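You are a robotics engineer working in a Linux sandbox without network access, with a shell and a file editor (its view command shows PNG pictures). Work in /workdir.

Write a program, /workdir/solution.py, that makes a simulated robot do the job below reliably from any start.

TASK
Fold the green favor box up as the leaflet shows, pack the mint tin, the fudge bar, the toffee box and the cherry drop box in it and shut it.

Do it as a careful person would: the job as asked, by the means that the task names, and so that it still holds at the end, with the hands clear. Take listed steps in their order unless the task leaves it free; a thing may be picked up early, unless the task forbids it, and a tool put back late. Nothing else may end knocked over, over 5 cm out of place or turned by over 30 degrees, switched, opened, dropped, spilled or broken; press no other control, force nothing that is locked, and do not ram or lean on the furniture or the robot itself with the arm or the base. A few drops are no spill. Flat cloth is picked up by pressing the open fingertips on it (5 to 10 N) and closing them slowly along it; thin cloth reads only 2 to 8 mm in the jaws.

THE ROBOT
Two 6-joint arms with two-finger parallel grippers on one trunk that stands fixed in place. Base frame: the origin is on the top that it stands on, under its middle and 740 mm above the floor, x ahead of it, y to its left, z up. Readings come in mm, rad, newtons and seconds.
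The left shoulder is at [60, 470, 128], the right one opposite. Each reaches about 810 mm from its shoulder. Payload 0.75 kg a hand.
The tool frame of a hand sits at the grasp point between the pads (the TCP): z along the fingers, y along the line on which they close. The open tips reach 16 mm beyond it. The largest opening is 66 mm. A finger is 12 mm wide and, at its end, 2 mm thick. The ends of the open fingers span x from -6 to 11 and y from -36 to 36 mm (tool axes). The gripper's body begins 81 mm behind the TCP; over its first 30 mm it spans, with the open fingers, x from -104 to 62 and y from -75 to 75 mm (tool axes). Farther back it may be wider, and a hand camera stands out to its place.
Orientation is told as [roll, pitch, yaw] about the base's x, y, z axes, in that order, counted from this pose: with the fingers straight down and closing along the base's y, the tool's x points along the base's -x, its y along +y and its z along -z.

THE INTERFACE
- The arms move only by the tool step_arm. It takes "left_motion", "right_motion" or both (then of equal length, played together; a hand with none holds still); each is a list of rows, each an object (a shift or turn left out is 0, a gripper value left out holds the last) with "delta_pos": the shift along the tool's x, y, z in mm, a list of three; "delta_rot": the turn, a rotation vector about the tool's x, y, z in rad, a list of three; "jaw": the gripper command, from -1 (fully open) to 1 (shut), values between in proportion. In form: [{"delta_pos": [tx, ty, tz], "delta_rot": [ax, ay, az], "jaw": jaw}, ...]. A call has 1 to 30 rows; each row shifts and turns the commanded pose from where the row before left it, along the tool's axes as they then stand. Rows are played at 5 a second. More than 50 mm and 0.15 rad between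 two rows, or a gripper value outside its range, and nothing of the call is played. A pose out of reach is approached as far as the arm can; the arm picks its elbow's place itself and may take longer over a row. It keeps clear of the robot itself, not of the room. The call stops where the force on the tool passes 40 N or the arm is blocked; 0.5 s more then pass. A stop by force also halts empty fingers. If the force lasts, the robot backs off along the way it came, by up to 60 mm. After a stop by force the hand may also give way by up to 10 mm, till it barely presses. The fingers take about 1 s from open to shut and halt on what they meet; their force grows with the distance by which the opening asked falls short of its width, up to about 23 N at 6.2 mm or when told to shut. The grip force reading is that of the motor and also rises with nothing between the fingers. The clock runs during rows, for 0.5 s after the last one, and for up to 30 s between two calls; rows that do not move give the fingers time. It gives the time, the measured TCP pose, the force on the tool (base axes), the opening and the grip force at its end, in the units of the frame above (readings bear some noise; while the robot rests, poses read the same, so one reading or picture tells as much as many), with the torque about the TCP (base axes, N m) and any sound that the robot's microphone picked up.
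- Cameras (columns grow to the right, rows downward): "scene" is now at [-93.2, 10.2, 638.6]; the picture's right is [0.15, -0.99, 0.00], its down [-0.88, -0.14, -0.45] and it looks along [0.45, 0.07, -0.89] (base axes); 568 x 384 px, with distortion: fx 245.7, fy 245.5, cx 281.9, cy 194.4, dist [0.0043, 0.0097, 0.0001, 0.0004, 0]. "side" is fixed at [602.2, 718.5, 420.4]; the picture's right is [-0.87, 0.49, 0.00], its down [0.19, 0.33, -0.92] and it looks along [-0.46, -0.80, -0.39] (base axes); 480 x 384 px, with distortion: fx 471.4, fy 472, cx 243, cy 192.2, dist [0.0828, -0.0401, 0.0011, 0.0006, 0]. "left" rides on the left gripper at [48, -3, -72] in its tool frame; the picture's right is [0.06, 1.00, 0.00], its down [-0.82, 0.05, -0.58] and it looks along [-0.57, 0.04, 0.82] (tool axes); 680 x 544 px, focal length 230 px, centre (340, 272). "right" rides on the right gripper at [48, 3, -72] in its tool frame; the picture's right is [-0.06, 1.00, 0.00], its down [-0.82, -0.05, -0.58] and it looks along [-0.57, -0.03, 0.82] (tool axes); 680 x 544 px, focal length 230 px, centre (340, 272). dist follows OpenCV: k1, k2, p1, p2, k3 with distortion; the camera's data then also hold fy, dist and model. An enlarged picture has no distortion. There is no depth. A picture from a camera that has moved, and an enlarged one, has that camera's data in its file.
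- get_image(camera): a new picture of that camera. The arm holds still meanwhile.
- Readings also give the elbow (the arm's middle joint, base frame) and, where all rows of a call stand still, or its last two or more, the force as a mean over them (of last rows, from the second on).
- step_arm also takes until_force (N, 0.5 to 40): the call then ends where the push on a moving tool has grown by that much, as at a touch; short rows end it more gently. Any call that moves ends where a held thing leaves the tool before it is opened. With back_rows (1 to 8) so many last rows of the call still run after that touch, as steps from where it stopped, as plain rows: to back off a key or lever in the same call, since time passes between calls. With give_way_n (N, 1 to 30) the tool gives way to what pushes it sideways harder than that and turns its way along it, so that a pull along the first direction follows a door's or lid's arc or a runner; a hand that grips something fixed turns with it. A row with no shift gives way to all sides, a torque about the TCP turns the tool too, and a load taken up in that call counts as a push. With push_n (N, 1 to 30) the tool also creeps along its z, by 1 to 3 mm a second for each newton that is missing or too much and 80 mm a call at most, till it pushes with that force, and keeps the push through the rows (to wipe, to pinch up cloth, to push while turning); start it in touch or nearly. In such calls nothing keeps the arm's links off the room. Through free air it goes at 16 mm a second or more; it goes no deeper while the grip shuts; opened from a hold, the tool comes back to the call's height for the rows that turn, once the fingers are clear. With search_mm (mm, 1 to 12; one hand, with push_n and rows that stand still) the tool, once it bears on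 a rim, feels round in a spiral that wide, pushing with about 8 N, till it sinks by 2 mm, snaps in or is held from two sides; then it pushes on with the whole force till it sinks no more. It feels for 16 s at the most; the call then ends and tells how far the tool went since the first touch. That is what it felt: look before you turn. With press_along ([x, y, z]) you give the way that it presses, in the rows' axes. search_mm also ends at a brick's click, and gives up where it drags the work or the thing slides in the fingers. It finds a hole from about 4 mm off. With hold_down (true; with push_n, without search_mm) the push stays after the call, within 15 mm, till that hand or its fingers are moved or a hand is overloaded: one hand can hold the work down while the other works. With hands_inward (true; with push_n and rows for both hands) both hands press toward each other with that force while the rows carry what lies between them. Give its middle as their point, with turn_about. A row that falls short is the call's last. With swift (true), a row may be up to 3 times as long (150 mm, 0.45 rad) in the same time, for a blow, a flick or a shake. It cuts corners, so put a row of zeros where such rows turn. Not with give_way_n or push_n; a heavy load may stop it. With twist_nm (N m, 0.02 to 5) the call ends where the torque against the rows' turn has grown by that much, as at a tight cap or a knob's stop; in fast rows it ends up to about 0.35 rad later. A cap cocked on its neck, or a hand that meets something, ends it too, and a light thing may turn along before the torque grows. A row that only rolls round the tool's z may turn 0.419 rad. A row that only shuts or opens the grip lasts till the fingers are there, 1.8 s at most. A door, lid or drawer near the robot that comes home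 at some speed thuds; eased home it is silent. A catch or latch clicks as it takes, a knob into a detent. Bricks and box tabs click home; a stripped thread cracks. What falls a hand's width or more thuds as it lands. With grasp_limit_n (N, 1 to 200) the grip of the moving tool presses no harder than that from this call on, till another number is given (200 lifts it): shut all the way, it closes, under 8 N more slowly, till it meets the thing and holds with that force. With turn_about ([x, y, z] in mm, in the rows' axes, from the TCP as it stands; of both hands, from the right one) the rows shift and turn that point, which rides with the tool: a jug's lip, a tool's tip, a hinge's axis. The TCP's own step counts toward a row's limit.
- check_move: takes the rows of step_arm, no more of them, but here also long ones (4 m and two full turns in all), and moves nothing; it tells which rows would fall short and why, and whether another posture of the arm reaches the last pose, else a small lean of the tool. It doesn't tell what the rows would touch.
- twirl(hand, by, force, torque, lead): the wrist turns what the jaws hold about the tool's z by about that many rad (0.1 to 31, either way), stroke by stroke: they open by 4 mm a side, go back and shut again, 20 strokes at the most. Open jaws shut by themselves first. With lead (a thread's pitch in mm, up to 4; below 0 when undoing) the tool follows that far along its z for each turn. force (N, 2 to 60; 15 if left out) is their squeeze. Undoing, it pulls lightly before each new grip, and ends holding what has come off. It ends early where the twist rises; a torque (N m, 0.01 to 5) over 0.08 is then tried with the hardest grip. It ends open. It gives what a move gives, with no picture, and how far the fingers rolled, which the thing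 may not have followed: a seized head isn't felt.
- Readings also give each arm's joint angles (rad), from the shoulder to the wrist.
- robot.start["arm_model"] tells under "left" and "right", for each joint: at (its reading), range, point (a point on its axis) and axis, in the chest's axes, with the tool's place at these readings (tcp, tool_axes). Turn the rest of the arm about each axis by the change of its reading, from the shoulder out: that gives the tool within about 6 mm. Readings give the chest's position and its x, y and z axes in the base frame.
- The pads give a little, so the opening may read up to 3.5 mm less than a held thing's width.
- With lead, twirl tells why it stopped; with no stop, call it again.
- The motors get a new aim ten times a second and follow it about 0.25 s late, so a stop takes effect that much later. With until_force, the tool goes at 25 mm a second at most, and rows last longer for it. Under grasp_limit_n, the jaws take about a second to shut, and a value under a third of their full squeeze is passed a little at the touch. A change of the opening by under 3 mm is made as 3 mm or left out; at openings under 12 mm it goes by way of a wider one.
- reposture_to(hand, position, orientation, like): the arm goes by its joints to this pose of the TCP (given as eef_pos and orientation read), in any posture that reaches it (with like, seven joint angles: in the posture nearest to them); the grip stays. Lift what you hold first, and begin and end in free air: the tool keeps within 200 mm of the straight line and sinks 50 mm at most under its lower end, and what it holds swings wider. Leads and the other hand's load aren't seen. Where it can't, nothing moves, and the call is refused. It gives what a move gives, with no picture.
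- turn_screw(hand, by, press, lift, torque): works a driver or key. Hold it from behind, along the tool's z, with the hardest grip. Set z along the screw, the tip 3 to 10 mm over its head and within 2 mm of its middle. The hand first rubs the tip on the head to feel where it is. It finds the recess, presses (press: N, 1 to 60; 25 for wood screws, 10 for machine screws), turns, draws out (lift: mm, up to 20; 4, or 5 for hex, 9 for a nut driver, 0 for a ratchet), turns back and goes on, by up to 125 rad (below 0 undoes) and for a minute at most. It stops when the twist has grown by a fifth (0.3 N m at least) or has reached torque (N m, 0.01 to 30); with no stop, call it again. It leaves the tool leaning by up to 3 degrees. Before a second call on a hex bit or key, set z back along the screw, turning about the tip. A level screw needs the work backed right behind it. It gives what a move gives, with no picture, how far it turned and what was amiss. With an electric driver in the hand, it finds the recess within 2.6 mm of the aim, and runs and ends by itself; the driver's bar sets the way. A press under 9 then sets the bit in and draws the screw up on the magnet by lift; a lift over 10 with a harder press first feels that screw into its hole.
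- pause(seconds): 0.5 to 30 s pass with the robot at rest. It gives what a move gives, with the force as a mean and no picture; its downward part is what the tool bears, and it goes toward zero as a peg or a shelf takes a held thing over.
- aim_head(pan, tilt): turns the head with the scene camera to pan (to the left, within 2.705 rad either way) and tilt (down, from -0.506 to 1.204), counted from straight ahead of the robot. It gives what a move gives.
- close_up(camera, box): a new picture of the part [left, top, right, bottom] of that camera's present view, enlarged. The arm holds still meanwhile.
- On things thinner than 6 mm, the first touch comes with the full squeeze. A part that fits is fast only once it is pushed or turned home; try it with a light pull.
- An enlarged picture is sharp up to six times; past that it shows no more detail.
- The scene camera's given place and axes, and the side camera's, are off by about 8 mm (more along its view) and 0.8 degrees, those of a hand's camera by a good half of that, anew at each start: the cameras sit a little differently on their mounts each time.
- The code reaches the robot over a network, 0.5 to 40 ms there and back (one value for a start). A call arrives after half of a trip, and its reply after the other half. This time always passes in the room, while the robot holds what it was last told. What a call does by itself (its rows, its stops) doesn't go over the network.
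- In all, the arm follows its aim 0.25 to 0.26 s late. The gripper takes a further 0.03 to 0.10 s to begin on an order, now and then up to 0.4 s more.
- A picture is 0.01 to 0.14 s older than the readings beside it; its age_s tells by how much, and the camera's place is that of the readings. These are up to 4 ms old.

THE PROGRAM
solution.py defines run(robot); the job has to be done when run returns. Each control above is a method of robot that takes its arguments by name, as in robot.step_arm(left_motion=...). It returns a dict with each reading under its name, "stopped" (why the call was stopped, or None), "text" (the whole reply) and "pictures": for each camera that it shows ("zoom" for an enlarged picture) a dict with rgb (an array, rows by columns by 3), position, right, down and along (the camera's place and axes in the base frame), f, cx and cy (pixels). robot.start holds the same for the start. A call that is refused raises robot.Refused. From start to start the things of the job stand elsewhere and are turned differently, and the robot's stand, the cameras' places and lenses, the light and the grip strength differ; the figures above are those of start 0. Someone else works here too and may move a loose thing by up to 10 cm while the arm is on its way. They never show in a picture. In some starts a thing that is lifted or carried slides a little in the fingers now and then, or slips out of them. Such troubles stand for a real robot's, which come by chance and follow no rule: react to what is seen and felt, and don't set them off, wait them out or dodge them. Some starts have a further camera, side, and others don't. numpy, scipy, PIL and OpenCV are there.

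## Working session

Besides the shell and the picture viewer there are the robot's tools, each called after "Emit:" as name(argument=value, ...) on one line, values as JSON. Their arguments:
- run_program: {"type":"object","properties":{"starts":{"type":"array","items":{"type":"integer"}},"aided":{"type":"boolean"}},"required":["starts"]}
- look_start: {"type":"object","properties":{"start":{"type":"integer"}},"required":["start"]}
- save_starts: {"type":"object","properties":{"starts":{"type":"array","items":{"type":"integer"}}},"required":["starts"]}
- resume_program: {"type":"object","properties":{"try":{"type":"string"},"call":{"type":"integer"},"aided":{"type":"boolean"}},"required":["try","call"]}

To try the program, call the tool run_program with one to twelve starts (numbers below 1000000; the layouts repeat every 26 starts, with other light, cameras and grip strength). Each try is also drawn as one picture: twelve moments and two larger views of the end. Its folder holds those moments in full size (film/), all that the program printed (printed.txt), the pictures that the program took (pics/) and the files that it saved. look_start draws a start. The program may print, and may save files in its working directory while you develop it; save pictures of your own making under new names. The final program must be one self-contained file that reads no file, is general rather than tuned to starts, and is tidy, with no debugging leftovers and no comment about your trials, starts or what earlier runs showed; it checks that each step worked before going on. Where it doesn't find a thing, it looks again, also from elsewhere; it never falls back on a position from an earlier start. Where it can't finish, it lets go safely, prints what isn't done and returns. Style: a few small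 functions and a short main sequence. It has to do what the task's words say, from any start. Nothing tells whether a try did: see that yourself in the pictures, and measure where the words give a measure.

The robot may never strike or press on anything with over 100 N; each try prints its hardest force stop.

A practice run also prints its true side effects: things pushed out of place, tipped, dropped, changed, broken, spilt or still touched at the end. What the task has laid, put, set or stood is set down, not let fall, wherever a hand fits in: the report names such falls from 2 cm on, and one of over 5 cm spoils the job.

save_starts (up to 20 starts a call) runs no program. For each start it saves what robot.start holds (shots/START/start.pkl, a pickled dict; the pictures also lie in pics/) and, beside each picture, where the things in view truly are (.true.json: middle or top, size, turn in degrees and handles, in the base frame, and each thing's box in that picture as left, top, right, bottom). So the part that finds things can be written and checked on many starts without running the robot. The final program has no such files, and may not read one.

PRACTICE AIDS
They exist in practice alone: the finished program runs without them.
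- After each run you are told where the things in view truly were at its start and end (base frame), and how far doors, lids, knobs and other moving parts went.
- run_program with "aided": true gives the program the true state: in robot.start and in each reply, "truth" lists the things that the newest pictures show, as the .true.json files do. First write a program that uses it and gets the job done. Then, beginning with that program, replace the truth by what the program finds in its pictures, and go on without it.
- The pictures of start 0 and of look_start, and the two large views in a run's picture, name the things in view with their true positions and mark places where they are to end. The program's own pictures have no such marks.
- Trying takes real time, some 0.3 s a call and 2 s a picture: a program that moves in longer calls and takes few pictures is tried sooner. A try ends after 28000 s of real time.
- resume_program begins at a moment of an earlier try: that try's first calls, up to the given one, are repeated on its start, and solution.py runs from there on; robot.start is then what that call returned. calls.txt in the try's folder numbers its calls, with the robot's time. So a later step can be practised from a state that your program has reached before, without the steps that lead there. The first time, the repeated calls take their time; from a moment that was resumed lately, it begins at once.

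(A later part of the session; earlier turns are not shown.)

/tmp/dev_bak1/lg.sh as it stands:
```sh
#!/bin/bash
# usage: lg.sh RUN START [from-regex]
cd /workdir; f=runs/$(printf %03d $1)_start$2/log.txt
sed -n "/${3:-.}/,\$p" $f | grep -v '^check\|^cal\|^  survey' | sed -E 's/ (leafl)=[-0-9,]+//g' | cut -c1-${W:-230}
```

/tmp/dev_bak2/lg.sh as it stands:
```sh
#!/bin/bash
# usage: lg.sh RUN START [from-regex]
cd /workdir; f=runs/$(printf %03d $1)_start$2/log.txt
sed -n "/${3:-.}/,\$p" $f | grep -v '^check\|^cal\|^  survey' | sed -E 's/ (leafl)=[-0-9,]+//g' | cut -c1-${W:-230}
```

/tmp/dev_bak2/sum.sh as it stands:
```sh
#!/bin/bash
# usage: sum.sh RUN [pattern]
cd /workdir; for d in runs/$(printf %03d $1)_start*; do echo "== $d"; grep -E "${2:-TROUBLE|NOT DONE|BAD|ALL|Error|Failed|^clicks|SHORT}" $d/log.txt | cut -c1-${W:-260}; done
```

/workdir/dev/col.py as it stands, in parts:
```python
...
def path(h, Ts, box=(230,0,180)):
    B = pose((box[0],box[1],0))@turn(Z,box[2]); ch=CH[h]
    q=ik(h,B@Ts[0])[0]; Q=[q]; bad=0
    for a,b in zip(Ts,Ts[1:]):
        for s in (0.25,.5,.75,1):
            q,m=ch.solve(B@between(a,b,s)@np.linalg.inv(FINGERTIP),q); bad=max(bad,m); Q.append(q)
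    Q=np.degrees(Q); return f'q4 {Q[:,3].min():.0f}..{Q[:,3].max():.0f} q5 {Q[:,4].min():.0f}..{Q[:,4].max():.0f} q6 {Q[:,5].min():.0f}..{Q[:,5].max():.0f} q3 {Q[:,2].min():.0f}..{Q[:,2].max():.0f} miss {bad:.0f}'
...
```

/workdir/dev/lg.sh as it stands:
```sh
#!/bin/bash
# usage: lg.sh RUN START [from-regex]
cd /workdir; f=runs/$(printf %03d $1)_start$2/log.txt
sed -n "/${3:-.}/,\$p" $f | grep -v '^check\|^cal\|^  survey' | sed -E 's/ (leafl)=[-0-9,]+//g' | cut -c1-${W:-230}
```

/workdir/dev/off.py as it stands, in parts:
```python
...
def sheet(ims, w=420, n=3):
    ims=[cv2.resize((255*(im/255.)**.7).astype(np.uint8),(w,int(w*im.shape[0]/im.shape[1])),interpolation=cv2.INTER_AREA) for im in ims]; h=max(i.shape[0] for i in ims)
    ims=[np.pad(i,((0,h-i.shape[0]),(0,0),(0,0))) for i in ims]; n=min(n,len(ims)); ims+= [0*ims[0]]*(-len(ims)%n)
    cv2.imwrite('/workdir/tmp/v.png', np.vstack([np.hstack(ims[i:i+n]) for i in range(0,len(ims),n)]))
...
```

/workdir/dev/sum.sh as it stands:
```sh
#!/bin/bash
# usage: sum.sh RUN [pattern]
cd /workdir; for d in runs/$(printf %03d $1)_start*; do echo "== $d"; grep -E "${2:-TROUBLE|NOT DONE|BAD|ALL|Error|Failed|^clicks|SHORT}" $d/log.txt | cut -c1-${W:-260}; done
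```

Emit:
run_program(starts=[2,6,7,8,9,10], aided=true)

```text
start 2: the program ran to its end; ended at 747 s after 482 calls; force stops 0; side effects: none; picture: runs/058_start2/film.png
truly, at the start (base frame, mm): green favor box middle [178.0, 5.0, 2.0], turned 67.0 degrees; mint tin middle [254.0, -357.0, 9.0], turned 57.0 degrees; green favor box inside top [174.0, 6.0, 3.0], turned 67.0 degrees; fudge bar middle [26.0, -249.0, 9.0], turned 147.0 degrees; toffee box middle [162.0, 310.0, 9.0], turned 91.0 degrees; cherry drop box middle [307.0, 250.0, 9.0], turned 17.0 degrees; green favor box left front ear middle [206.0, -131.0, 2.0], turned to -0.0 degrees (shut 90.0, open 0.0); green favor box right front ear middle [295.0, 78.0, 2.0], turned to -0.0 degrees (shut 90.0, open 0.0); green favor box right inner wall middle [248.0, 170.0, 2.0], turned to 0.0 degrees (shut 90.0, open 0.0); green favor box front wall middle [252.0, -27.0, 2.0], turned to 0.0 degrees (shut 90.0, open 0.0); green favor box right wall top middle [236.0, 143.0, 2.0], turned to 0.0 degrees (shut 90.0, open 0.0); green favor box right outer wall middle [225.0, 115.0, 2.0], turned to -0.0 degrees (shut 90.0, open 0.0); green favor box left outer wall middle [131.0, -106.0, 2.0], turned to -0.0 degrees (shut 90.0, open 0.0); green favor box left wall top middle [119.0, -133.0, 2.0], turned to 0.0 degrees (shut 90.0, open 0.0); green favor box left inner wall middle [108.0, -160.0, 2.0], turned to 0.0 degrees (shut 90.0, open 0.0); green favor box right back ear middle [149.0, 140.0, 2.0], turned to 0.0 degrees (shut 90.0, open 0.0)
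truly, at the end (base frame, mm): green favor box middle [241.0, 5.0, 2.0], turned -96.0 degrees; mint tin middle [227.0, -34.0, 12.0], turned 85.0 degrees; green favor box inside top [245.0, 5.0, 3.0], turned -96.0 degrees; fudge bar middle [272.0, -41.0, 12.0], turned 84.0 degrees; toffee box middle [235.0, 46.0, 12.0], turned 85.0 degrees; cherry drop box middle [279.0, 44.0, 12.0], turned 84.0 degrees; green favor box left wall top middle [250.0, 95.0, 55.0], turned to 87.4 degrees (shut 90.0, open 0.0); green favor box right wall top middle [232.0, -84.0, 55.0], turned to 85.8 degrees (shut 90.0, open 0.0); green favor box left outer wall middle [250.0, 98.0, 28.0], turned to 89.5 degrees (shut 90.0, open 0.0); green favor box left back ear middle [280.0, 92.0, 26.0], turned to 89.5 degrees (shut 90.0, open 0.0); green favor box right back ear middle [262.0, -87.0, 26.0], turned to 89.5 degrees (shut 90.0, open 0.0); green favor box left lid wing middle [248.0, 87.0, 35.0], turned to 88.7 degrees (shut 90.0, open 0.0); green favor box left inner wall middle [249.0, 91.0, 29.0], turned to 91.9 degrees (shut 90.0, open 0.0); green favor box left front ear middle [219.0, 98.0, 27.0], turned to 89.5 degrees (shut 90.0, open 0.0); green favor box right outer wall middle [232.0, -88.0, 28.0], turned to 89.5 degrees (shut 90.0, open 0.0); green favor box right inner wall middle [233.0, -81.0, 29.0], turned to 93.4 degrees (shut 90.0, open 0.0)
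truly, parts that move: green favor box left front ear turns from 90 (shut) to 0 (open) degrees: -0 at the start, -54.5 to 154.3 on the way, 89.5 at the end; green favor box right front ear turns from 90 (shut) to 0 (open) degrees: -0 at the start, -54.5 to 155.9 on the way, 89.5 at the end; green favor box right inner wall turns from 90 (shut) to 0 (open) degrees: 0 at the start, 0 to 110 on the way, 93.4 at the end; green favor box front wall turns from 90 (shut) to 0 (open) degrees: 0 at the start, 0 to 153.6 on the way, 89 at the end; green favor box right wall top turns from 90 (shut) to 0 (open) degrees: 0 at the start, 0 to 98.6 on the way, 85.8 at the end; green favor box right outer wall turns from 90 (shut) to 0 (open) degrees: -0 at the start, -0 to 90.5 on the way, 89.5 at the end; green favor box left outer wall turns from 90 (shut) to 0 (open) degrees: -0 at the start, -0.1 to 90.5 on the way, 89.5 at the end; green favor box left wall top turns from 90 (shut) to 0 (open) degrees: 0 at the start, 0 to 99.1 on the way, 87.4 at the end

start 6: the program ran to its end; ended at 841 s after 558 calls; force stops 1, the hardest at 47 N; side effects: none; picture: runs/058_start6/film.png
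truly, at the start (base frame, mm): green favor box middle [222.0, -74.0, 2.0], turned 74.0 degrees; mint tin middle [228.0, -429.0, 9.0], turned 20.0 degrees; green favor box inside top [218.0, -73.0, 3.0], turned 74.0 degrees; fudge bar middle [77.0, -267.0, 9.0], turned -157.0 degrees; toffee box middle [188.0, 369.0, 9.0], turned -25.0 degrees; cherry drop box middle [167.0, 226.0, 9.0], turned -78.0 degrees; green favor box right front ear middle [329.0, 13.0, 2.0], turned to -0.0 degrees (shut 90.0, open 0.0); green favor box right wall top middle [263.0, 70.0, 2.0], turned to 0.0 degrees (shut 90.0, open 0.0); green favor box right inner wall middle [271.0, 98.0, 2.0], turned to 0.0 degrees (shut 90.0, open 0.0); green favor box right outer wall middle [255.0, 41.0, 2.0], turned to -0.0 degrees (shut 90.0, open 0.0); green favor box front wall middle [299.0, -96.0, 2.0], turned to 0.0 degrees (shut 90.0, open 0.0); green favor box right back ear middle [177.0, 56.0, 2.0], turned to 0.0 degrees (shut 90.0, open 0.0); green favor box left front ear middle [267.0, -205.0, 2.0], turned to -0.0 degrees (shut 90.0, open 0.0); green favor box back wall middle [145.0, -52.0, 2.0], turned to -0.0 degrees (shut 90.0, open 0.0); green favor box left wall top middle [181.0, -219.0, 2.0], turned to 0.0 degrees (shut 90.0, open 0.0); green favor box right lid wing middle [96.0, 67.0, 2.0], turned to 0.0 degrees (shut 90.0, open 0.0)
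truly, at the end (base frame, mm): green favor box middle [231.0, -2.0, 2.0], turned -96.0 degrees; mint tin middle [217.0, -43.0, 12.0], turned 84.0 degrees; green favor box inside top [235.0, -3.0, 3.0], turned -96.0 degrees; fudge bar middle [260.0, -49.0, 12.0], turned -96.0 degrees; toffee box middle [224.0, 38.0, 12.0], turned -95.0 degrees; cherry drop box middle [269.0, 36.0, 12.0], turned -96.0 degrees; green favor box left wall top middle [240.0, 88.0, 55.0], turned to 87.9 degrees (shut 90.0, open 0.0); green favor box right wall top middle [221.0, -92.0, 55.0], turned to 83.7 degrees (shut 90.0, open 0.0); green favor box right back ear middle [251.0, -95.0, 26.0], turned to 89.5 degrees (shut 90.0, open 0.0); green favor box left outer wall middle [240.0, 91.0, 28.0], turned to 89.5 degrees (shut 90.0, open 0.0); green favor box left back ear middle [270.0, 84.0, 26.0], turned to 89.5 degrees (shut 90.0, open 0.0); green favor box left lid wing middle [237.0, 80.0, 39.0], turned to 88.6 degrees (shut 90.0, open 0.0); green favor box right outer wall middle [221.0, -95.0, 28.0], turned to 89.5 degrees (shut 90.0, open 0.0); green favor box left inner wall middle [240.0, 84.0, 29.0], turned to 91.3 degrees (shut 90.0, open 0.0); green favor box right lid wing middle [220.0, -84.0, 39.0], turned to 88.6 degrees (shut 90.0, open 0.0); green favor box left front ear middle [209.0, 91.0, 27.0], turned to 89.5 degrees (shut 90.0, open 0.0)
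truly, parts that move: green favor box right front ear turns from 90 (shut) to 0 (open) degrees: -0 at the start, -28.8 to 156.7 on the way, 89.5 at the end; green favor box right wall top turns from 90 (shut) to 0 (open) degrees: 0 at the start, 0 to 98.9 on the way, 83.7 at the end; green favor box right inner wall turns from 90 (shut) to 0 (open) degrees: 0 at the start, 0 to 109.9 on the way, 95.5 at the end; green favor box right outer wall turns from 90 (shut) to 0 (open) degrees: -0 at the start, -0 to 90.5 on the way, 89.5 at the end; green favor box front wall turns from 90 (shut) to 0 (open) degrees: 0 at the start, 0 to 147.1 on the way, 89.3 at the end; green favor box right back ear turns from 90 (shut) to 0 (open) degrees: 0 at the start, -67.9 to 150.6 on the way, 89.5 at the end; green favor box left front ear turns from 90 (shut) to 0 (open) degrees: -0 at the start, -28.8 to 154.5 on the way, 89.5 at the end; green favor box back wall turns from 90 (shut) to 0 (open) degrees: -0 at the start, -0 to 157.6 on the way, 91.4 at the end
Trouble: the toffee box lay too near the arm
Trouble: a move was stopped: stopped in row 2 (right hand): the force on the tool passed its limit at 47 N (the readings are from after the stop); the commanded pose is now the measured one
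Trouble: the mint tin lay too near the arm

start 7: the program ran to its end; ended at 768 s after 509 calls; force stops 0; side effects: none; picture: runs/058_start7/film.png
truly, at the start (base frame, mm): green favor box middle [220.0, -121.0, 2.0], turned 85.0 degrees; mint tin middle [80.0, -299.0, 9.0], turned 0.0 degrees; green favor box inside top [216.0, -121.0, 3.0], turned 85.0 degrees; fudge bar middle [235.0, -371.0, 9.0], turned -94.0 degrees; toffee box middle [225.0, 150.0, 9.0], turned 79.0 degrees; cherry drop box middle [113.0, 320.0, 9.0], turned 68.0 degrees; green favor box left inner wall middle [205.0, -300.0, 2.0], turned to 0.0 degrees (shut 90.0, open 0.0); green favor box left front ear middle [289.0, -241.0, 2.0], turned to -0.0 degrees (shut 90.0, open 0.0); green favor box left wall top middle [207.0, -271.0, 2.0], turned to 0.0 degrees (shut 90.0, open 0.0); green favor box left outer wall middle [210.0, -241.0, 2.0], turned to -0.0 degrees (shut 90.0, open 0.0)
truly, at the end (base frame, mm): green favor box middle [246.0, 3.0, 2.0], turned -95.0 degrees; mint tin middle [234.0, -38.0, 12.0], turned -94.0 degrees; green favor box inside top [250.0, 3.0, 3.0], turned -95.0 degrees; fudge bar middle [277.0, -40.0, 12.0], turned -95.0 degrees; toffee box middle [238.0, 43.0, 12.0], turned 87.0 degrees; cherry drop box middle [283.0, 42.0, 12.0], turned 85.0 degrees; green favor box left wall top middle [254.0, 93.0, 55.0], turned to 87.1 degrees (shut 90.0, open 0.0); green favor box right wall top middle [238.0, -87.0, 55.0], turned to 88.9 degrees (shut 90.0, open 0.0); green favor box left outer wall middle [254.0, 96.0, 28.0], turned to 89.5 degrees (shut 90.0, open 0.0); green favor box left back ear middle [283.0, 90.0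, 26.0], turned to 89.5 degrees (shut 90.0, open 0.0); green favor box right back ear middle [268.0, -89.0, 26.0], turned to 89.5 degrees (shut 90.0, open 0.0); green favor box left lid wing middle [252.0, 85.0, 37.0], turned to 88.6 degrees (shut 90.0, open 0.0); green favor box left inner wall middle [253.0, 89.0, 29.0], turned to 92.1 degrees (shut 90.0, open 0.0); green favor box right outer wall middle [238.0, -90.0, 28.0], turned to 89.5 degrees (shut 90.0, open 0.0); green favor box left front ear middle [223.0, 96.0, 27.0], turned to 89.5 degrees (shut 90.0, open 0.0); green favor box right lid wing middle [238.0, -79.0, 37.0], turned to 88.6 degrees (shut 90.0, open 0.0)
truly, parts that move: green favor box left inner wall turns from 90 (shut) to 0 (open) degrees: 0 at the start, 0 to 109.8 on the way, 92.1 at the end; green favor box left front ear turns from 90 (shut) to 0 (open) degrees: -0 at the start, -40.6 to 155.6 on the way, 89.5 at the end; green favor box left wall top turns from 90 (shut) to 0 (open) degrees: 0 at the start, 0 to 99.1 on the way, 87.1 at the end; green favor box left outer wall turns from 90 (shut) to 0 (open) degrees: -0 at the start, -0 to 90.5 on the way, 89.5 at the end; green favor box front wall turns from 90 (shut) to 0 (open) degrees: 0 at the start, 0 to 149.9 on the way, 89.1 at the end; green favor box left back ear turns from 90 (shut) to 0 (open) degrees: 0 at the start, -38.9 to 151.7 on the way, 89.5 at the end; green favor box back wall turns from 90 (shut) to 0 (open) degrees: -0 at the start, -0.4 to 158.6 on the way, 91.4 at the end; green favor box right inner wall turns from 90 (shut) to 0 (open) degrees: 0 at the start, 0 to 101.1 on the way, 90.3 at the end
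Trouble: the cherry drop box lay too near the arm
Trouble: the mint tin lay too near the arm

start 8: the program ran to its end; ended at 776 s after 517 calls; force stops 1, the hardest at 40 N; side effects: none; picture: runs/058_start8/film.png
truly, at the start (base frame, mm): green favor box middle [201.0, 6.0, 2.0], turned 121.0 degrees; mint tin middle [87.0, -304.0, 9.0], turned 114.0 degrees; green favor box inside top [197.0, 4.0, 3.0], turned 121.0 degrees; fudge bar middle [207.0, -342.0, 9.0], turned -148.0 degrees; toffee box middle [214.0, 378.0, 9.0], turned -158.0 degrees; cherry drop box middle [81.0, 330.0, 9.0], turned -154.0 degrees; green favor box left inner wall middle [292.0, -148.0, 2.0], turned to 0.0 degrees (shut 90.0, open 0.0); green favor box left wall top middle [277.0, -123.0, 2.0], turned to 0.0 degrees (shut 90.0, open 0.0); green favor box left outer wall middle [262.0, -98.0, 2.0], turned to -0.0 degrees (shut 90.0, open 0.0); green favor box left front ear middle [326.0, -52.0, 2.0], turned to -0.0 degrees (shut 90.0, open 0.0); green favor box left back ear middle [190.0, -132.0, 2.0], turned to 0.0 degrees (shut 90.0, open 0.0); green favor box front wall middle [270.0, 47.0, 2.0], turned to 0.0 degrees (shut 90.0, open 0.0); green favor box right front ear middle [211.0, 144.0, 2.0], turned to -0.0 degrees (shut 90.0, open 0.0); green favor box left lid wing middle [114.0, -163.0, 2.0], turned to 0.0 degrees (shut 90.0, open 0.0); green favor box back wall middle [131.0, -35.0, 2.0], turned to -0.0 degrees (shut 90.0, open 0.0); green favor box right outer wall middle [139.0, 109.0, 2.0], turned to -0.0 degrees (shut 90.0, open 0.0)
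truly, at the end (base frame, mm): green favor box middle [236.0, 7.0, 2.0], turned -93.0 degrees; mint tin middle [226.0, -32.0, 12.0], turned 88.0 degrees; green favor box inside top [240.0, 6.0, 3.0], turned -93.0 degrees; fudge bar middle [268.0, -36.0, 12.0], turned -92.0 degrees; toffee box middle [227.0, 48.0, 12.0], turned -93.0 degrees; cherry drop box middle [271.0, 49.0, 12.0], turned -93.0 degrees; green favor box left wall top middle [240.0, 97.0, 55.0], turned to 87.2 degrees (shut 90.0, open 0.0); green favor box left outer wall middle [240.0, 100.0, 28.0], turned to 89.5 degrees (shut 90.0, open 0.0); green favor box left back ear middle [270.0, 95.0, 26.0], turned to 89.5 degrees (shut 90.0, open 0.0); green favor box right wall top middle [231.0, -84.0, 55.0], turned to 86.7 degrees (shut 90.0, open 0.0); green favor box left inner wall middle [240.0, 93.0, 29.0], turned to 92.0 degrees (shut 90.0, open 0.0); green favor box left lid wing middle [240.0, 89.0, 33.0], turned to 88.8 degrees (shut 90.0, open 0.0); green favor box left front ear middle [209.0, 98.0, 27.0], turned to 89.5 degrees (shut 90.0, open 0.0); green favor box right back ear middle [261.0, -85.0, 26.0], turned to 89.5 degrees (shut 90.0, open 0.0); green favor box right outer wall middle [231.0, -87.0, 28.0], turned to 89.5 degrees (shut 90.0, open 0.0); green favor box right inner wall middle [231.0, -80.0, 29.0], turned to 92.5 degrees (shut 90.0, open 0.0)
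truly, parts that move: green favor box left inner wall turns from 90 (shut) to 0 (open) degrees: 0 at the start, 0 to 109.8 on the way, 92 at the end; green favor box left wall top turns from 90 (shut) to 0 (open) degrees: 0 at the start, 0 to 99.3 on the way, 87.2 at the end; green favor box left outer wall turns from 90 (shut) to 0 (open) degrees: -0 at the start, -0 to 90.5 on the way, 89.5 at the end; green favor box left front ear turns from 90 (shut) to 0 (open) degrees: -0 at the start, -37.1 to 154.5 on the way, 89.5 at the end; green favor box left back ear turns from 90 (shut) to 0 (open) degrees: 0 at the start, -41.6 to 150.7 on the way, 89.5 at the end; green favor box front wall turns from 90 (shut) to 0 (open) degrees: 0 at the start, 0 to 148.9 on the way, 89.1 at the end; green favor box right front ear turns from 90 (shut) to 0 (open) degrees: -0 at the start, -37.1 to 152.4 on the way, 89.5 at the end; green favor box left lid wing turns from 90 (shut) to 0 (open) degrees: 0 at the start, 0 to 111.4 on the way, 88.8 at the end
Trouble: a move was stopped: stopped in row 1 (left hand): the force on the tool passed its limit at 40 N (the readings are from after the stop); the commanded pose is now the measured one
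Trouble: the toffee box lay too near the arm
Trouble: the cherry drop box lay too near the arm
Trouble: the mint tin lay too near the arm

start 9: the program ran to its end; ended at 750 s after 479 calls; force stops 0; side effects: none; picture: runs/058_start9/film.png
truly, at the start (base frame, mm): green favor box middle [269.0, 13.0, 2.0], turned 121.0 degrees; mint tin middle [239.0, -232.0, 9.0], turned 65.0 degrees; green favor box inside top [266.0, 11.0, 3.0], turned 121.0 degrees; fudge bar middle [90.0, -223.0, 9.0], turned -95.0 degrees; toffee box middle [221.0, 365.0, 9.0], turned 8.0 degrees; cherry drop box middle [71.0, 149.0, 9.0], turned -143.0 degrees; green favor box right front ear middle [279.0, 151.0, 2.0], turned to -0.0 degrees (shut 90.0, open 0.0); green favor box front wall middle [338.0, 54.0, 2.0], turned to 0.0 degrees (shut 90.0, open 0.0); green favor box left inner wall middle [361.0, -141.0, 2.0], turned to 0.0 degrees (shut 90.0, open 0.0); green favor box left wall top middle [346.0, -116.0, 2.0], turned to 0.0 degrees (shut 90.0, open 0.0); green favor box left outer wall middle [330.0, -90.0, 2.0], turned to -0.0 degrees (shut 90.0, open 0.0); green favor box left back ear middle [259.0, -125.0, 2.0], turned to 0.0 degrees (shut 90.0, open 0.0); green favor box right outer wall middle [208.0, 116.0, 2.0], turned to -0.0 degrees (shut 90.0, open 0.0); green favor box right wall top middle [193.0, 142.0, 2.0], turned to 0.0 degrees (shut 90.0, open 0.0); green favor box left front ear middle [395.0, -44.0, 2.0], turned to -0.0 degrees (shut 90.0, open 0.0); green favor box left lid wing middle [183.0, -156.0, 2.0], turned to 0.0 degrees (shut 90.0, open 0.0)
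truly, at the end (base frame, mm): green favor box middle [247.0, 0.0, 2.0], turned -94.0 degrees; mint tin middle [235.0, -41.0, 12.0], turned 87.0 degrees; green favor box inside top [251.0, 0.0, 3.0], turned -94.0 degrees; fudge bar middle [279.0, -45.0, 12.0], turned -93.0 degrees; toffee box middle [239.0, 40.0, 12.0], turned 87.0 degrees; cherry drop box middle [283.0, 40.0, 12.0], turned -94.0 degrees; green favor box left wall top middle [252.0, 90.0, 55.0], turned to 84.2 degrees (shut 90.0, open 0.0); green favor box right wall top middle [241.0, -90.0, 55.0], turned to 86.1 degrees (shut 90.0, open 0.0); green favor box right back ear middle [271.0, -92.0, 26.0], turned to 89.5 degrees (shut 90.0, open 0.0); green favor box left outer wall middle [253.0, 94.0, 28.0], turned to 89.5 degrees (shut 90.0, open 0.0); green favor box right outer wall middle [241.0, -93.0, 28.0], turned to 89.5 degrees (shut 90.0, open 0.0); green favor box left back ear middle [282.0, 88.0, 26.0], turned to 89.5 degrees (shut 90.0, open 0.0); green favor box left inner wall middle [252.0, 86.0, 29.0], turned to 95.0 degrees (shut 90.0, open 0.0); green favor box left lid wing middle [251.0, 82.0, 34.0], turned to 88.7 degrees (shut 90.0, open 0.0); green favor box right inner wall middle [241.0, -86.0, 29.0], turned to 93.1 degrees (shut 90.0, open 0.0); green favor box right lid wing middle [241.0, -82.0, 34.0], turned to 88.7 degrees (shut 90.0, open 0.0)
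truly, parts that move: green favor box right front ear turns from 90 (shut) to 0 (open) degrees: -0 at the start, -25 to 151.3 on the way, 89.5 at the end; green favor box front wall turns from 90 (shut) to 0 (open) degrees: 0 at the start, 0 to 145.3 on the way, 89 at the end; green favor box left inner wall turns from 90 (shut) to 0 (open) degrees: 0 at the start, 0 to 109.9 on the way, 95 at the end; green favor box left wall top turns from 90 (shut) to 0 (open) degrees: 0 at the start, 0 to 99.3 on the way, 84.2 at the end; green favor box left outer wall turns from 90 (shut) to 0 (open) degrees: -0 at the start, -0 to 90.5 on the way, 89.5 at the end; green favor box left back ear turns from 90 (shut) to 0 (open) degrees: 0 at the start, -41.4 to 153.3 on the way, 89.5 at the end; green favor box right outer wall turns from 90 (shut) to 0 (open) degrees: -0 at the start, -0 to 90.5 on the way, 89.5 at the end; green favor box right wall top turns from 90 (shut) to 0 (open) degrees: 0 at the start, 0 to 99.2 on the way, 86.1 at the end
Trouble: the fudge bar is not where it was

start 10: the program ran to its end; ended at 761 s after 491 calls; force stops 0; side effects: none; picture: runs/058_start10/film.png
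truly, at the start (base frame, mm): green favor box middle [243.0, -31.0, 2.0], turned 58.0 degrees; mint tin middle [171.0, -289.0, 9.0], turned -143.0 degrees; green favor box inside top [240.0, -29.0, 3.0], turned 58.0 degrees; fudge bar middle [345.0, -277.0, 9.0], turned 113.0 degrees; toffee box middle [321.0, 225.0, 9.0], turned 58.0 degrees; cherry drop box middle [86.0, 277.0, 9.0], turned 73.0 degrees; green favor box right inner wall middle [339.0, 121.0, 2.0], turned to 0.0 degrees (shut 90.0, open 0.0); green favor box right wall top middle [323.0, 96.0, 2.0], turned to 0.0 degrees (shut 90.0, open 0.0); green favor box right outer wall middle [307.0, 71.0, 2.0], turned to -0.0 degrees (shut 90.0, open 0.0); green favor box right front ear middle [370.0, 23.0, 2.0], turned to -0.0 degrees (shut 90.0, open 0.0); green favor box right back ear middle [237.0, 107.0, 2.0], turned to 0.0 degrees (shut 90.0, open 0.0); green favor box left front ear middle [249.0, -169.0, 2.0], turned to -0.0 degrees (shut 90.0, open 0.0); green favor box front wall middle [311.0, -74.0, 2.0], turned to 0.0 degrees (shut 90.0, open 0.0); green favor box right lid wing middle [161.0, 140.0, 2.0], turned to 0.0 degrees (shut 90.0, open 0.0); green favor box back wall middle [175.0, 12.0, 2.0], turned to -0.0 degrees (shut 90.0, open 0.0); green favor box left outer wall middle [179.0, -132.0, 2.0], turned to -0.0 degrees (shut 90.0, open 0.0)
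truly, at the end (base frame, mm): green favor box middle [245.0, 4.0, 2.0], turned -94.0 degrees; mint tin middle [234.0, -34.0, 12.0], turned -94.0 degrees; green favor box inside top [249.0, 4.0, 3.0], turned -94.0 degrees; fudge bar middle [277.0, -39.0, 12.0], turned 86.0 degrees; toffee box middle [241.0, 43.0, 12.0], turned 87.0 degrees; cherry drop box middle [282.0, 45.0, 12.0], turned 86.0 degrees; green favor box left wall top middle [251.0, 94.0, 55.0], turned to 83.1 degrees (shut 90.0, open 0.0); green favor box right wall top middle [239.0, -86.0, 55.0], turned to 88.6 degrees (shut 90.0, open 0.0); green favor box left outer wall middle [251.0, 98.0, 28.0], turned to 89.5 degrees (shut 90.0, open 0.0); green favor box left back ear middle [281.0, 92.0, 26.0], turned to 89.5 degrees (shut 90.0, open 0.0); green favor box left lid wing middle [249.0, 87.0, 36.0], turned to 88.7 degrees (shut 90.0, open 0.0); green favor box left inner wall middle [251.0, 91.0, 29.0], turned to 96.1 degrees (shut 90.0, open 0.0); green favor box right back ear middle [269.0, -87.0, 26.0], turned to 89.5 degrees (shut 90.0, open 0.0); green favor box left front ear middle [220.0, 96.0, 27.0], turned to 89.5 degrees (shut 90.0, open 0.0); green favor box right outer wall middle [239.0, -89.0, 28.0], turned to 89.5 degrees (shut 90.0, open 0.0); green favor box right lid wing middle [239.0, -78.0, 36.0], turned to 88.7 degrees (shut 90.0, open 0.0)
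truly, parts that move: green favor box right inner wall turns from 90 (shut) to 0 (open) degrees: 0 at the start, 0 to 101.4 on the way, 90.6 at the end; green favor box right wall top turns from 90 (shut) to 0 (open) degrees: 0 at the start, 0 to 97.9 on the way, 88.6 at the end; green favor box right outer wall turns from 90 (shut) to 0 (open) degrees: -0 at the start, -0 to 90.5 on the way, 89.5 at the end; green favor box right front ear turns from 90 (shut) to 0 (open) degrees: -0 at the start, -28.5 to 150.6 on the way, 89.5 at the end; green favor box right back ear turns from 90 (shut) to 0 (open) degrees: 0 at the start, -50.7 to 153.7 on the way, 89.5 at the end; green favor box left front ear turns from 90 (shut) to 0 (open) degrees: -0 at the start, -28.5 to 154.7 on the way, 89.5 at the end; green favor box front wall turns from 90 (shut) to 0 (open) degrees: 0 at the start, 0 to 147 on the way, 89 at the end; green favor box right lid wing turns from 90 (shut) to 0 (open) degrees: 0 at the start, -2.1 to 109.1 on the way, 88.7 at the end
```

```bash
cd /workdir; dev/sum.sh 58 'TROUBLE|NOT DONE|BAD|ALL|Error|Failed|SHORT|STOP stopped.*(force|block)|tab lifted'
```

```text
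== runs/058_start10
   tab lifted   + 89.5 88.7 90.6 y85.6 z1.7 - 89.5 83.0 96.1 y85.4 z2.4 clicks 4 gaps [44.5, 44.5]
   ALL {'front': 89, 'front ear': 89, 'back': 91, 'lid': 88, 'wing+': 87, 'back ear+': 90, 'back ear-': 89, 'outer+': 89, 'inner-': 97, 'top-': 82, 'outer-': 89, 'inner+': 91, 'top+': 88, 'tuck flap': 92, 'wing-': 87}
== runs/058_start2
   tab lifted   + 89.5 85.8 93.4 y85.5 z2.1 - 89.5 87.5 91.7 y85.5 z1.9 clicks 4 gaps [44.2, 44.2]
   ALL {'front': 89, 'front ear': 89, 'wing+': 88, 'back': 91, 'lid': 89, 'back ear+': 90, 'back ear-': 89, 'outer+': 89, 'inner-': 92, 'top-': 89, 'outer-': 89, 'inner+': 93, 'top+': 85, 'tuck flap': 90, 'wing-': 88}
== runs/058_start6
TROUBLE the toffee box lay too near the arm
NOT DONE
   tab lifted   + 89.5 84.2 95.5 y86.0 z2.3 - 89.5 88.0 91.2 y85.5 z1.8 clicks 4 gaps [44.2, 44.2]
STOP stopped in row 2 (right hand): the force on the tool passed its limit at 47 N (the readings are from after the stop); the commanded pose is now the measured one
TROUBLE a move was stopped: stopped in row 2 (right hand): the force on the tool passed its limit at 47 N (the readings are from after the stop); the commanded pose is now the measured one
NOT DONE
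TROUBLE the mint tin lay too near the arm
NOT DONE
   ALL {'front': 89, 'front ear': 89, 'back': 91, 'lid': 84, 'wing+': 88, 'back ear+': 89, 'back ear-': 89, 'outer+': 89, 'inner-': 91, 'top-': 88, 'outer-': 89, 'inner+': 96, 'top+': 84, 'tuck flap': 95, 'wing-': 88}
== runs/058_start7
   tab lifted   + 89.5 89.0 90.2 y85.5 z1.7 - 89.5 87.2 92.0 y85.5 z1.9 clicks 4 gaps [44.2, 44.2]
TROUBLE the cherry drop box lay too near the arm
NOT DONE
TROUBLE the mint tin lay too near the arm
NOT DONE
   ALL {'front': 89, 'front ear': 89, 'back': 91, 'lid': 86, 'wing+': 88, 'back ear+': 90, 'back ear-': 90, 'outer+': 90, 'inner-': 92, 'top-': 88, 'outer-': 90, 'inner+': 91, 'top+': 89, 'tuck flap': 93, 'wing-': 88}
== runs/058_start8
STOP stopped in row 1 (left hand): the force on the tool passed its limit at 40 N (the readings are from after the stop); the commanded pose is now the measured one
TROUBLE a move was stopped: stopped in row 1 (left hand): the force on the tool passed its limit at 40 N (the readings are from after the stop); the commanded pose is now the measured one
NOT DONE
TROUBLE the toffee box lay too near the arm
NOT DONE
   tab lifted   + 89.5 86.8 92.4 y85.5 z2.0 - 89.5 87.3 91.9 y85.5 z1.9 clicks 4 gaps [44.3, 44.2]
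TROUBLE the cherry drop box lay too near the arm
NOT DONE
TROUBLE the mint tin lay too near the arm
NOT DONE
   ALL {'front': 89, 'front ear': 89, 'back': 91, 'lid': 91, 'back ear+': 90, 'wing+': 87, 'back ear-': 90, 'outer+': 90, 'inner-': 93, 'top-': 87, 'outer-': 90, 'inner+': 93, 'top+': 88, 'tuck flap': 89, 'wing-': 88}
== runs/058_start9
   tab lifted   + 89.5 86.1 93.1 y85.5 z2.0 - 89.5 84.1 95.0 y85.4 z2.3 clicks 4 gaps [44.1, 44.1]
TROUBLE the fudge bar is not where it was
NOT DONE
   ALL {'front': 89, 'front ear': 90, 'back': 91, 'lid': 90, 'back ear+': 90, 'wing+': 88, 'back ear-': 89, 'outer+': 90, 'inner-': 95, 'top-': 84, 'outer-': 90, 'inner+': 93, 'top+': 86, 'tuck flap': 90, 'wing-': 88}
```

```bash
cd /workdir; for s in 6 7 10 8; do echo == $s; W=170 dev/lg.sh 58 $s '^stop' | sed -E 's/ (box|mint |fudge|toffe|cherr)=[-0-9,]+//g' | grep -vE 'CLOSE|CKPT|ALL|^in (48|44|40|36)'; done
```

```text
== 6
stop     L 26,-1,112 e1,-1,0 F3,-5,1 g51 R -60,6,40 e2,1,-2 F9,9,0 g50 |
in 49    L 24,-1,109 e0,-1,1 F2,-8,4 g48 R -60,6,40 e2,1,-2 F6,8,-1 g50 | tuck flap=76
in 32    L 20,1,103 e5,1,3 F-3,-6,5 g31 R -63,7,41 e-1,2,-1 F9,6,-2 g50 | tuck flap=118
in       L 26,-2,71 e1,-2,-3 F-3,-2,5 g31 R -63,7,41 e-1,2,-1 F6,6,-1 g50 | tuck flap=124 lid=69
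STOP stopped in row 20 (left hand): the held thing left the tool; the commanded pose is now the measured one
shut     L 35,-3,66 e0,-3,4 F5,-7,4 g30 R -76,7,43 e-2,2,1 F5,7,-2 g50 | lid=84 tuck flap=95
off      L 35,-2,137 e1,-2,4 F0,0,-4 g30 R -77,6,116 e-3,1,4 F0,1,-3 g50 |
look [86.2 86.2 86.  86.1 71.7 42. ] 0.11 [ 231.3   -2.2 -186. ] {'lid': 89, 'tuck': 88, 'wing+': 88, 'wing-': 88}
look [81.6 81.6 76. ] 0.43 [ 234.1   -4.4 -185.7] {'lid': 90, 'tuck': 88, 'wing+': 88, 'wing-': 88}
## done  |
== 7
stop     L 29,-1,112 e1,-1,2 F2,-3,1 g52 R -61,5,41 e1,0,-1 F8,9,0 g50 |
in 49    L 26,-1,108 e0,-1,2 F2,-8,4 g48 R -61,5,41 e1,0,-1 F6,8,-1 g50 |
in 32    L 22,0,104 e6,0,5 F-4,-6,4 g31 R -64,6,42 e-2,1,0 F8,5,-1 g50 | tuck flap=116
in       L 27,-1,72 e0,-1,-1 F-1,-2,4 g31 R -64,7,42 e-2,2,0 F8,4,0 g50 | tuck flap=124 lid=69
STOP stopped in row 16 (left hand): the held thing left the tool; the commanded pose is now the measured one
shut     L 35,-3,65 e0,-3,4 F5,-7,4 g30 R -76,5,46 e-2,0,4 F-6,-8,-1 g50 | lid=86 tuck flap=93
off      L 35,-1,135 e0,-1,3 F-1,1,-4 g30 R -77,6,117 e-3,1,5 F0,0,-3 g50 |
look [86.1 86.3 86.1 83.9 71.3 42.4] 0.49 [ 243.4   -1.3 -184.9] {'lid': 59, 'tuck': 55, 'wing+': 88, 'wing-': 78}
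look [88.4 88.3 79.2] 0.47 [ 242.5   -1.9 -184.6] {'lid': 91, 'tuck': 88, 'wing+': 88, 'wing-': 88}
## done  |
== 10
stop     L 25,-1,113 e1,-1,1 F3,-5,1 g51 R -61,4,42 e1,-1,0 F9,11,0 g50 |
in 49    L 24,0,109 e1,0,1 F2,-8,3 g48 R -60,4,42 e2,-1,0 F8,9,-1 g50 | tuck flap=78 lid=48
in 32    L 18,0,102 e4,0,2 F-2,-9,4 g30 R -62,4,43 e0,-1,1 F7,5,0 g50 | tuck flap=120
in       L 25,-1,74 e1,-1,0 F-3,-2,6 g31 R -62,4,43 e0,-1,1 F6,4,-1 g50 | tuck flap=124 lid=67
shut     L 33,-1,63 e-1,-1,-1 F6,-8,3 g29 R -75,5,43 e-1,0,1 F-8,-8,-1 g50 | lid=88 tuck flap=92
off      L 35,1,132 e1,1,-1 F0,1,-3 g29 R -75,6,113 e-1,1,1 F0,-2,-4 g50 |
look [85.5 85.5 85.3 83.2 66.7 42.4] 0.43 [ 245.8    4.8 -182.8] {'lid': 93, 'tuck': 88, 'wing+': 88, 'wing-': 88}
look [83.5 83.4 73. ] 0.41 [ 246.6    2.4 -182.3] {'lid': 93, 'tuck': 88, 'wing+': 88, 'wing-': 88}
## done  |
== 8
stop     L 29,-1,111 e3,-1,0 F3,-6,0 g51 R -62,4,42 e0,-1,0 F8,10,0 g50 |
in 49    L 26,-1,107 e1,-1,0 F1,-9,4 g48 R -61,4,42 e1,-1,0 F6,8,-1 g50 |
in 32    L 20,-1,99 e5,-1,0 F-4,-5,5 g31 R -63,5,43 e-1,0,1 F7,5,-1 g50 | tuck flap=114 lid=55
in       L 28,-1,71 e2,-1,-2 F-4,-2,5 g31 R -64,5,43 e-2,0,1 F7,6,0 g50 | tuck flap=117 lid=71
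shut     L 34,-3,60 e-1,-3,-2 F6,-9,2 g30 R -75,4,44 e-1,-1,2 F-7,-9,-1 g50 | lid=91 tuck flap=89
off      L 35,0,131 e0,0,-1 F0,-1,-4 g30 R -73,5,113 e1,0,1 F-1,-1,-4 g50 |
look [86.2 86.2 85.9 82.7 74.9 44.3] 0.56 [ 236.9    7.7 -182.3] {'lid': 91, 'tuck': 88, 'wing+': 88, 'wing-': 88}
look [80.6 80.6 80.1] 0.35 [ 238.5    5.3 -180.9] {'lid': 92, 'tuck': 88, 'wing+': 88, 'wing-': 88}
## done  |
```

```bash
cd /workdir; for s in 6 7 8; do echo == $s; grep -E -A3 '^  draw' runs/058_start$s/log.txt | grep -v '^--\|TROUBLE' | cut -c1-150; done; for s in 2 6 7 8 9 10; do grep -E '^pressed  ' runs/058_start$s/log.txt | cut -c1-150; done
```

```text
== 6
  draw toffe 0.96 [190.6 368.6 154.4] err [ 2.6 -0.4 -0.6]
pressed 5 L -154,414,17 e-2,-1,0 F-3,2,28 g18 |
drawn    L -115,397,17 e-2,-1,1 F-8,8,15 g18 | toffe=221,341,8,-25
  draw mint  0.93 [ 231.5 -428.5   19.8] err [ 3.5  0.5 -0.2]
pressed 5 R -21,426,17 e2,-1,1 F-2,1,12 g18 |
drawn    R -54,427,17 e3,-1,0 F-7,0,10 g18 | mint =261,-431,8,20
== 7
  draw cherr 0.98 [109.5 318.4  68.3] err [-3.5 -1.6  0.3]
pressed 5 L 127,-316,18 e-2,1,2 F0,2,31 g18 |
drawn    L 122,-274,18 e-1,-2,2 F-2,13,20 g18 | cherr=118,278,8,69
  draw mint  0.89 [  75.8 -298.8    0.1] err [-4.2  0.2  0.1]
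pressed 5 R 151,300,17 e-1,0,1 F1,3,18 g18 |
drawn    R 154,262,17 e-2,1,0 F1,-8,11 g18 | mint =78,-261,8,0
== 8
  draw toffe 0.98 [212.  381.5  23. ] err [-2.   3.5  1. ]
pressed 5 L 202,311,18 e-2,0,1 F-5,4,39 g18 |
STOP stopped in row 1 (left hand): the force on the tool passed its limit at 40 N (the readings are from after the stop); the commanded pose is now th
  draw toffe 0.98 [216.7 389.1  23. ] err [-2.3  3.1  0. ]
pressed 5 L 211,317,18 e-1,2,1 F-4,2,35 g18 | toffe=219,385,8,-157
drawn    L 230,295,18 e-2,2,1 F-13,5,22 g18 | toffe=247,376,8,-157
  draw cherr 0.94 [ 78.9 330.5  26.4] err [-2.1  0.5  0.4]
pressed 5 L 139,-326,19 e-1,1,2 F-1,1,26 g18 |
drawn    L 107,-267,18 e0,0,2 F-4,7,10 g18 | cherr=115,271,8,-154
  draw mint  0.92 [  90.8 -303.1  114.2] err [3.8 0.9 0.2]
pressed 5 R 143,304,17 e0,2,0 F1,-1,15 g18 |
drawn    R 129,270,17 e-1,1,0 F-3,-8,11 g18 | mint =101,-271,8,114
pressed  L 6,-89,58 e0,0,2 F-1,2,15 g44 R 6,89,57 e0,0,1 F2,4,14 g44 | top-=89 top+=85 inner-=92 inner+=96
pressed  L 6,-89,56 e0,0,0 F3,-5,14 g44 R 6,89,55 e0,0,-1 F1,3,14 g44 | top-=88 top+=84 inner-=93 inner+=97
pressed  L 6,-88,57 e0,1,1 F1,-4,18 g44 R 7,90,55 e1,1,-1 F1,1,16 g44 | top-=88 top+=89 inner-=92 outer+=90 inner+=91
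pressed  L 6,-90,57 e0,-1,1 F1,-2,13 g44 R 4,89,57 e-2,0,1 F1,3,17 g44 | top+=88 top-=87 outer+=90 inner+=93 inner-=93
pressed  L 6,-90,57 e0,-1,1 F0,0,14 g44 R 5,89,56 e-1,0,0 F0,2,15 g44 | top+=86 top-=84 inner+=95 inner-=97
pressed  L 5,-90,56 e-1,-1,0 F0,-3,14 g44 R 5,88,55 e-1,-1,-1 F2,6,16 g44 | top+=88 top-=82 inner+=91 inner-=97
```

```bash
cd /workdir; grep -B6 -A3 'at 47 N' runs/058_start6/log.txt | head -12 | cut -c1-170; python3 dev/off.py <<'E'
ims=[]
for run in ('058_start6','058_start8'):
    f=sorted(glob.glob(f'/workdir/runs/{run}/pics/*_left.png'))
    calls=[l.split() for l in open(f'/workdir/runs/{run}/calls.txt')]
    print([c[-1] for c in calls[-5:]], [os.path.basename(x) for x in f[-3:]])
    for x in f[-2:-1]+f[-1:]: ims.append(cv2.imread(x))
sheet(ims,w=400,n=4)
E
```

```text
pressed  L 6,-89,56 e0,0,0 F3,-5,14 g44 R 6,89,55 e0,0,-1 F1,3,14 g44 | top-=88 top+=84 inner-=93 inner+=97
   tab lifted   + 89.5 84.2 95.5 y86.0 z2.3 - 89.5 88.0 91.2 y85.5 z1.8 clicks 4 gaps [44.2, 44.2]
## locked | inner+=96 inner-=91
CKPT locked call 321 t 532.3
  survey fudge 0.84 [  75.5 -272.2   84.3] err [ 2.5 -6.2 -6.7]
  hover fudge 0.93 [  77.2 -262.5   91.3] err [-5.8  3.5  0.3]
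STOP stopped in row 2 (right hand): the force on the tool passed its limit at 47 N (the readings are from after the stop); the commanded pose is now the measured one
TROUBLE a move was stopped: stopped in row 2 (right hand): the force on the tool passed its limit at 47 N (the readings are from after the stop); the commanded pose is no
trouble  L 7,-290,151 e0,0,0 F0,0,0 g44 R 142,265,16 e0,0,0 F-1,-2,7 g66 | fudge=125,-269,8,-89
look [98.] 0.5 [ 227.    -1.  -181.6] {'lid': -37}
  in box fudge bar 0
['step_arm', 'close_up', 'step_arm', 'get_image', 'step_arm'] ['518_left.png', '526_left.png', '608_left.png']
['step_arm', 'close_up', 'step_arm', 'get_image', 'step_arm'] ['464_left.png', '481_left.png', '565_left.png']
```

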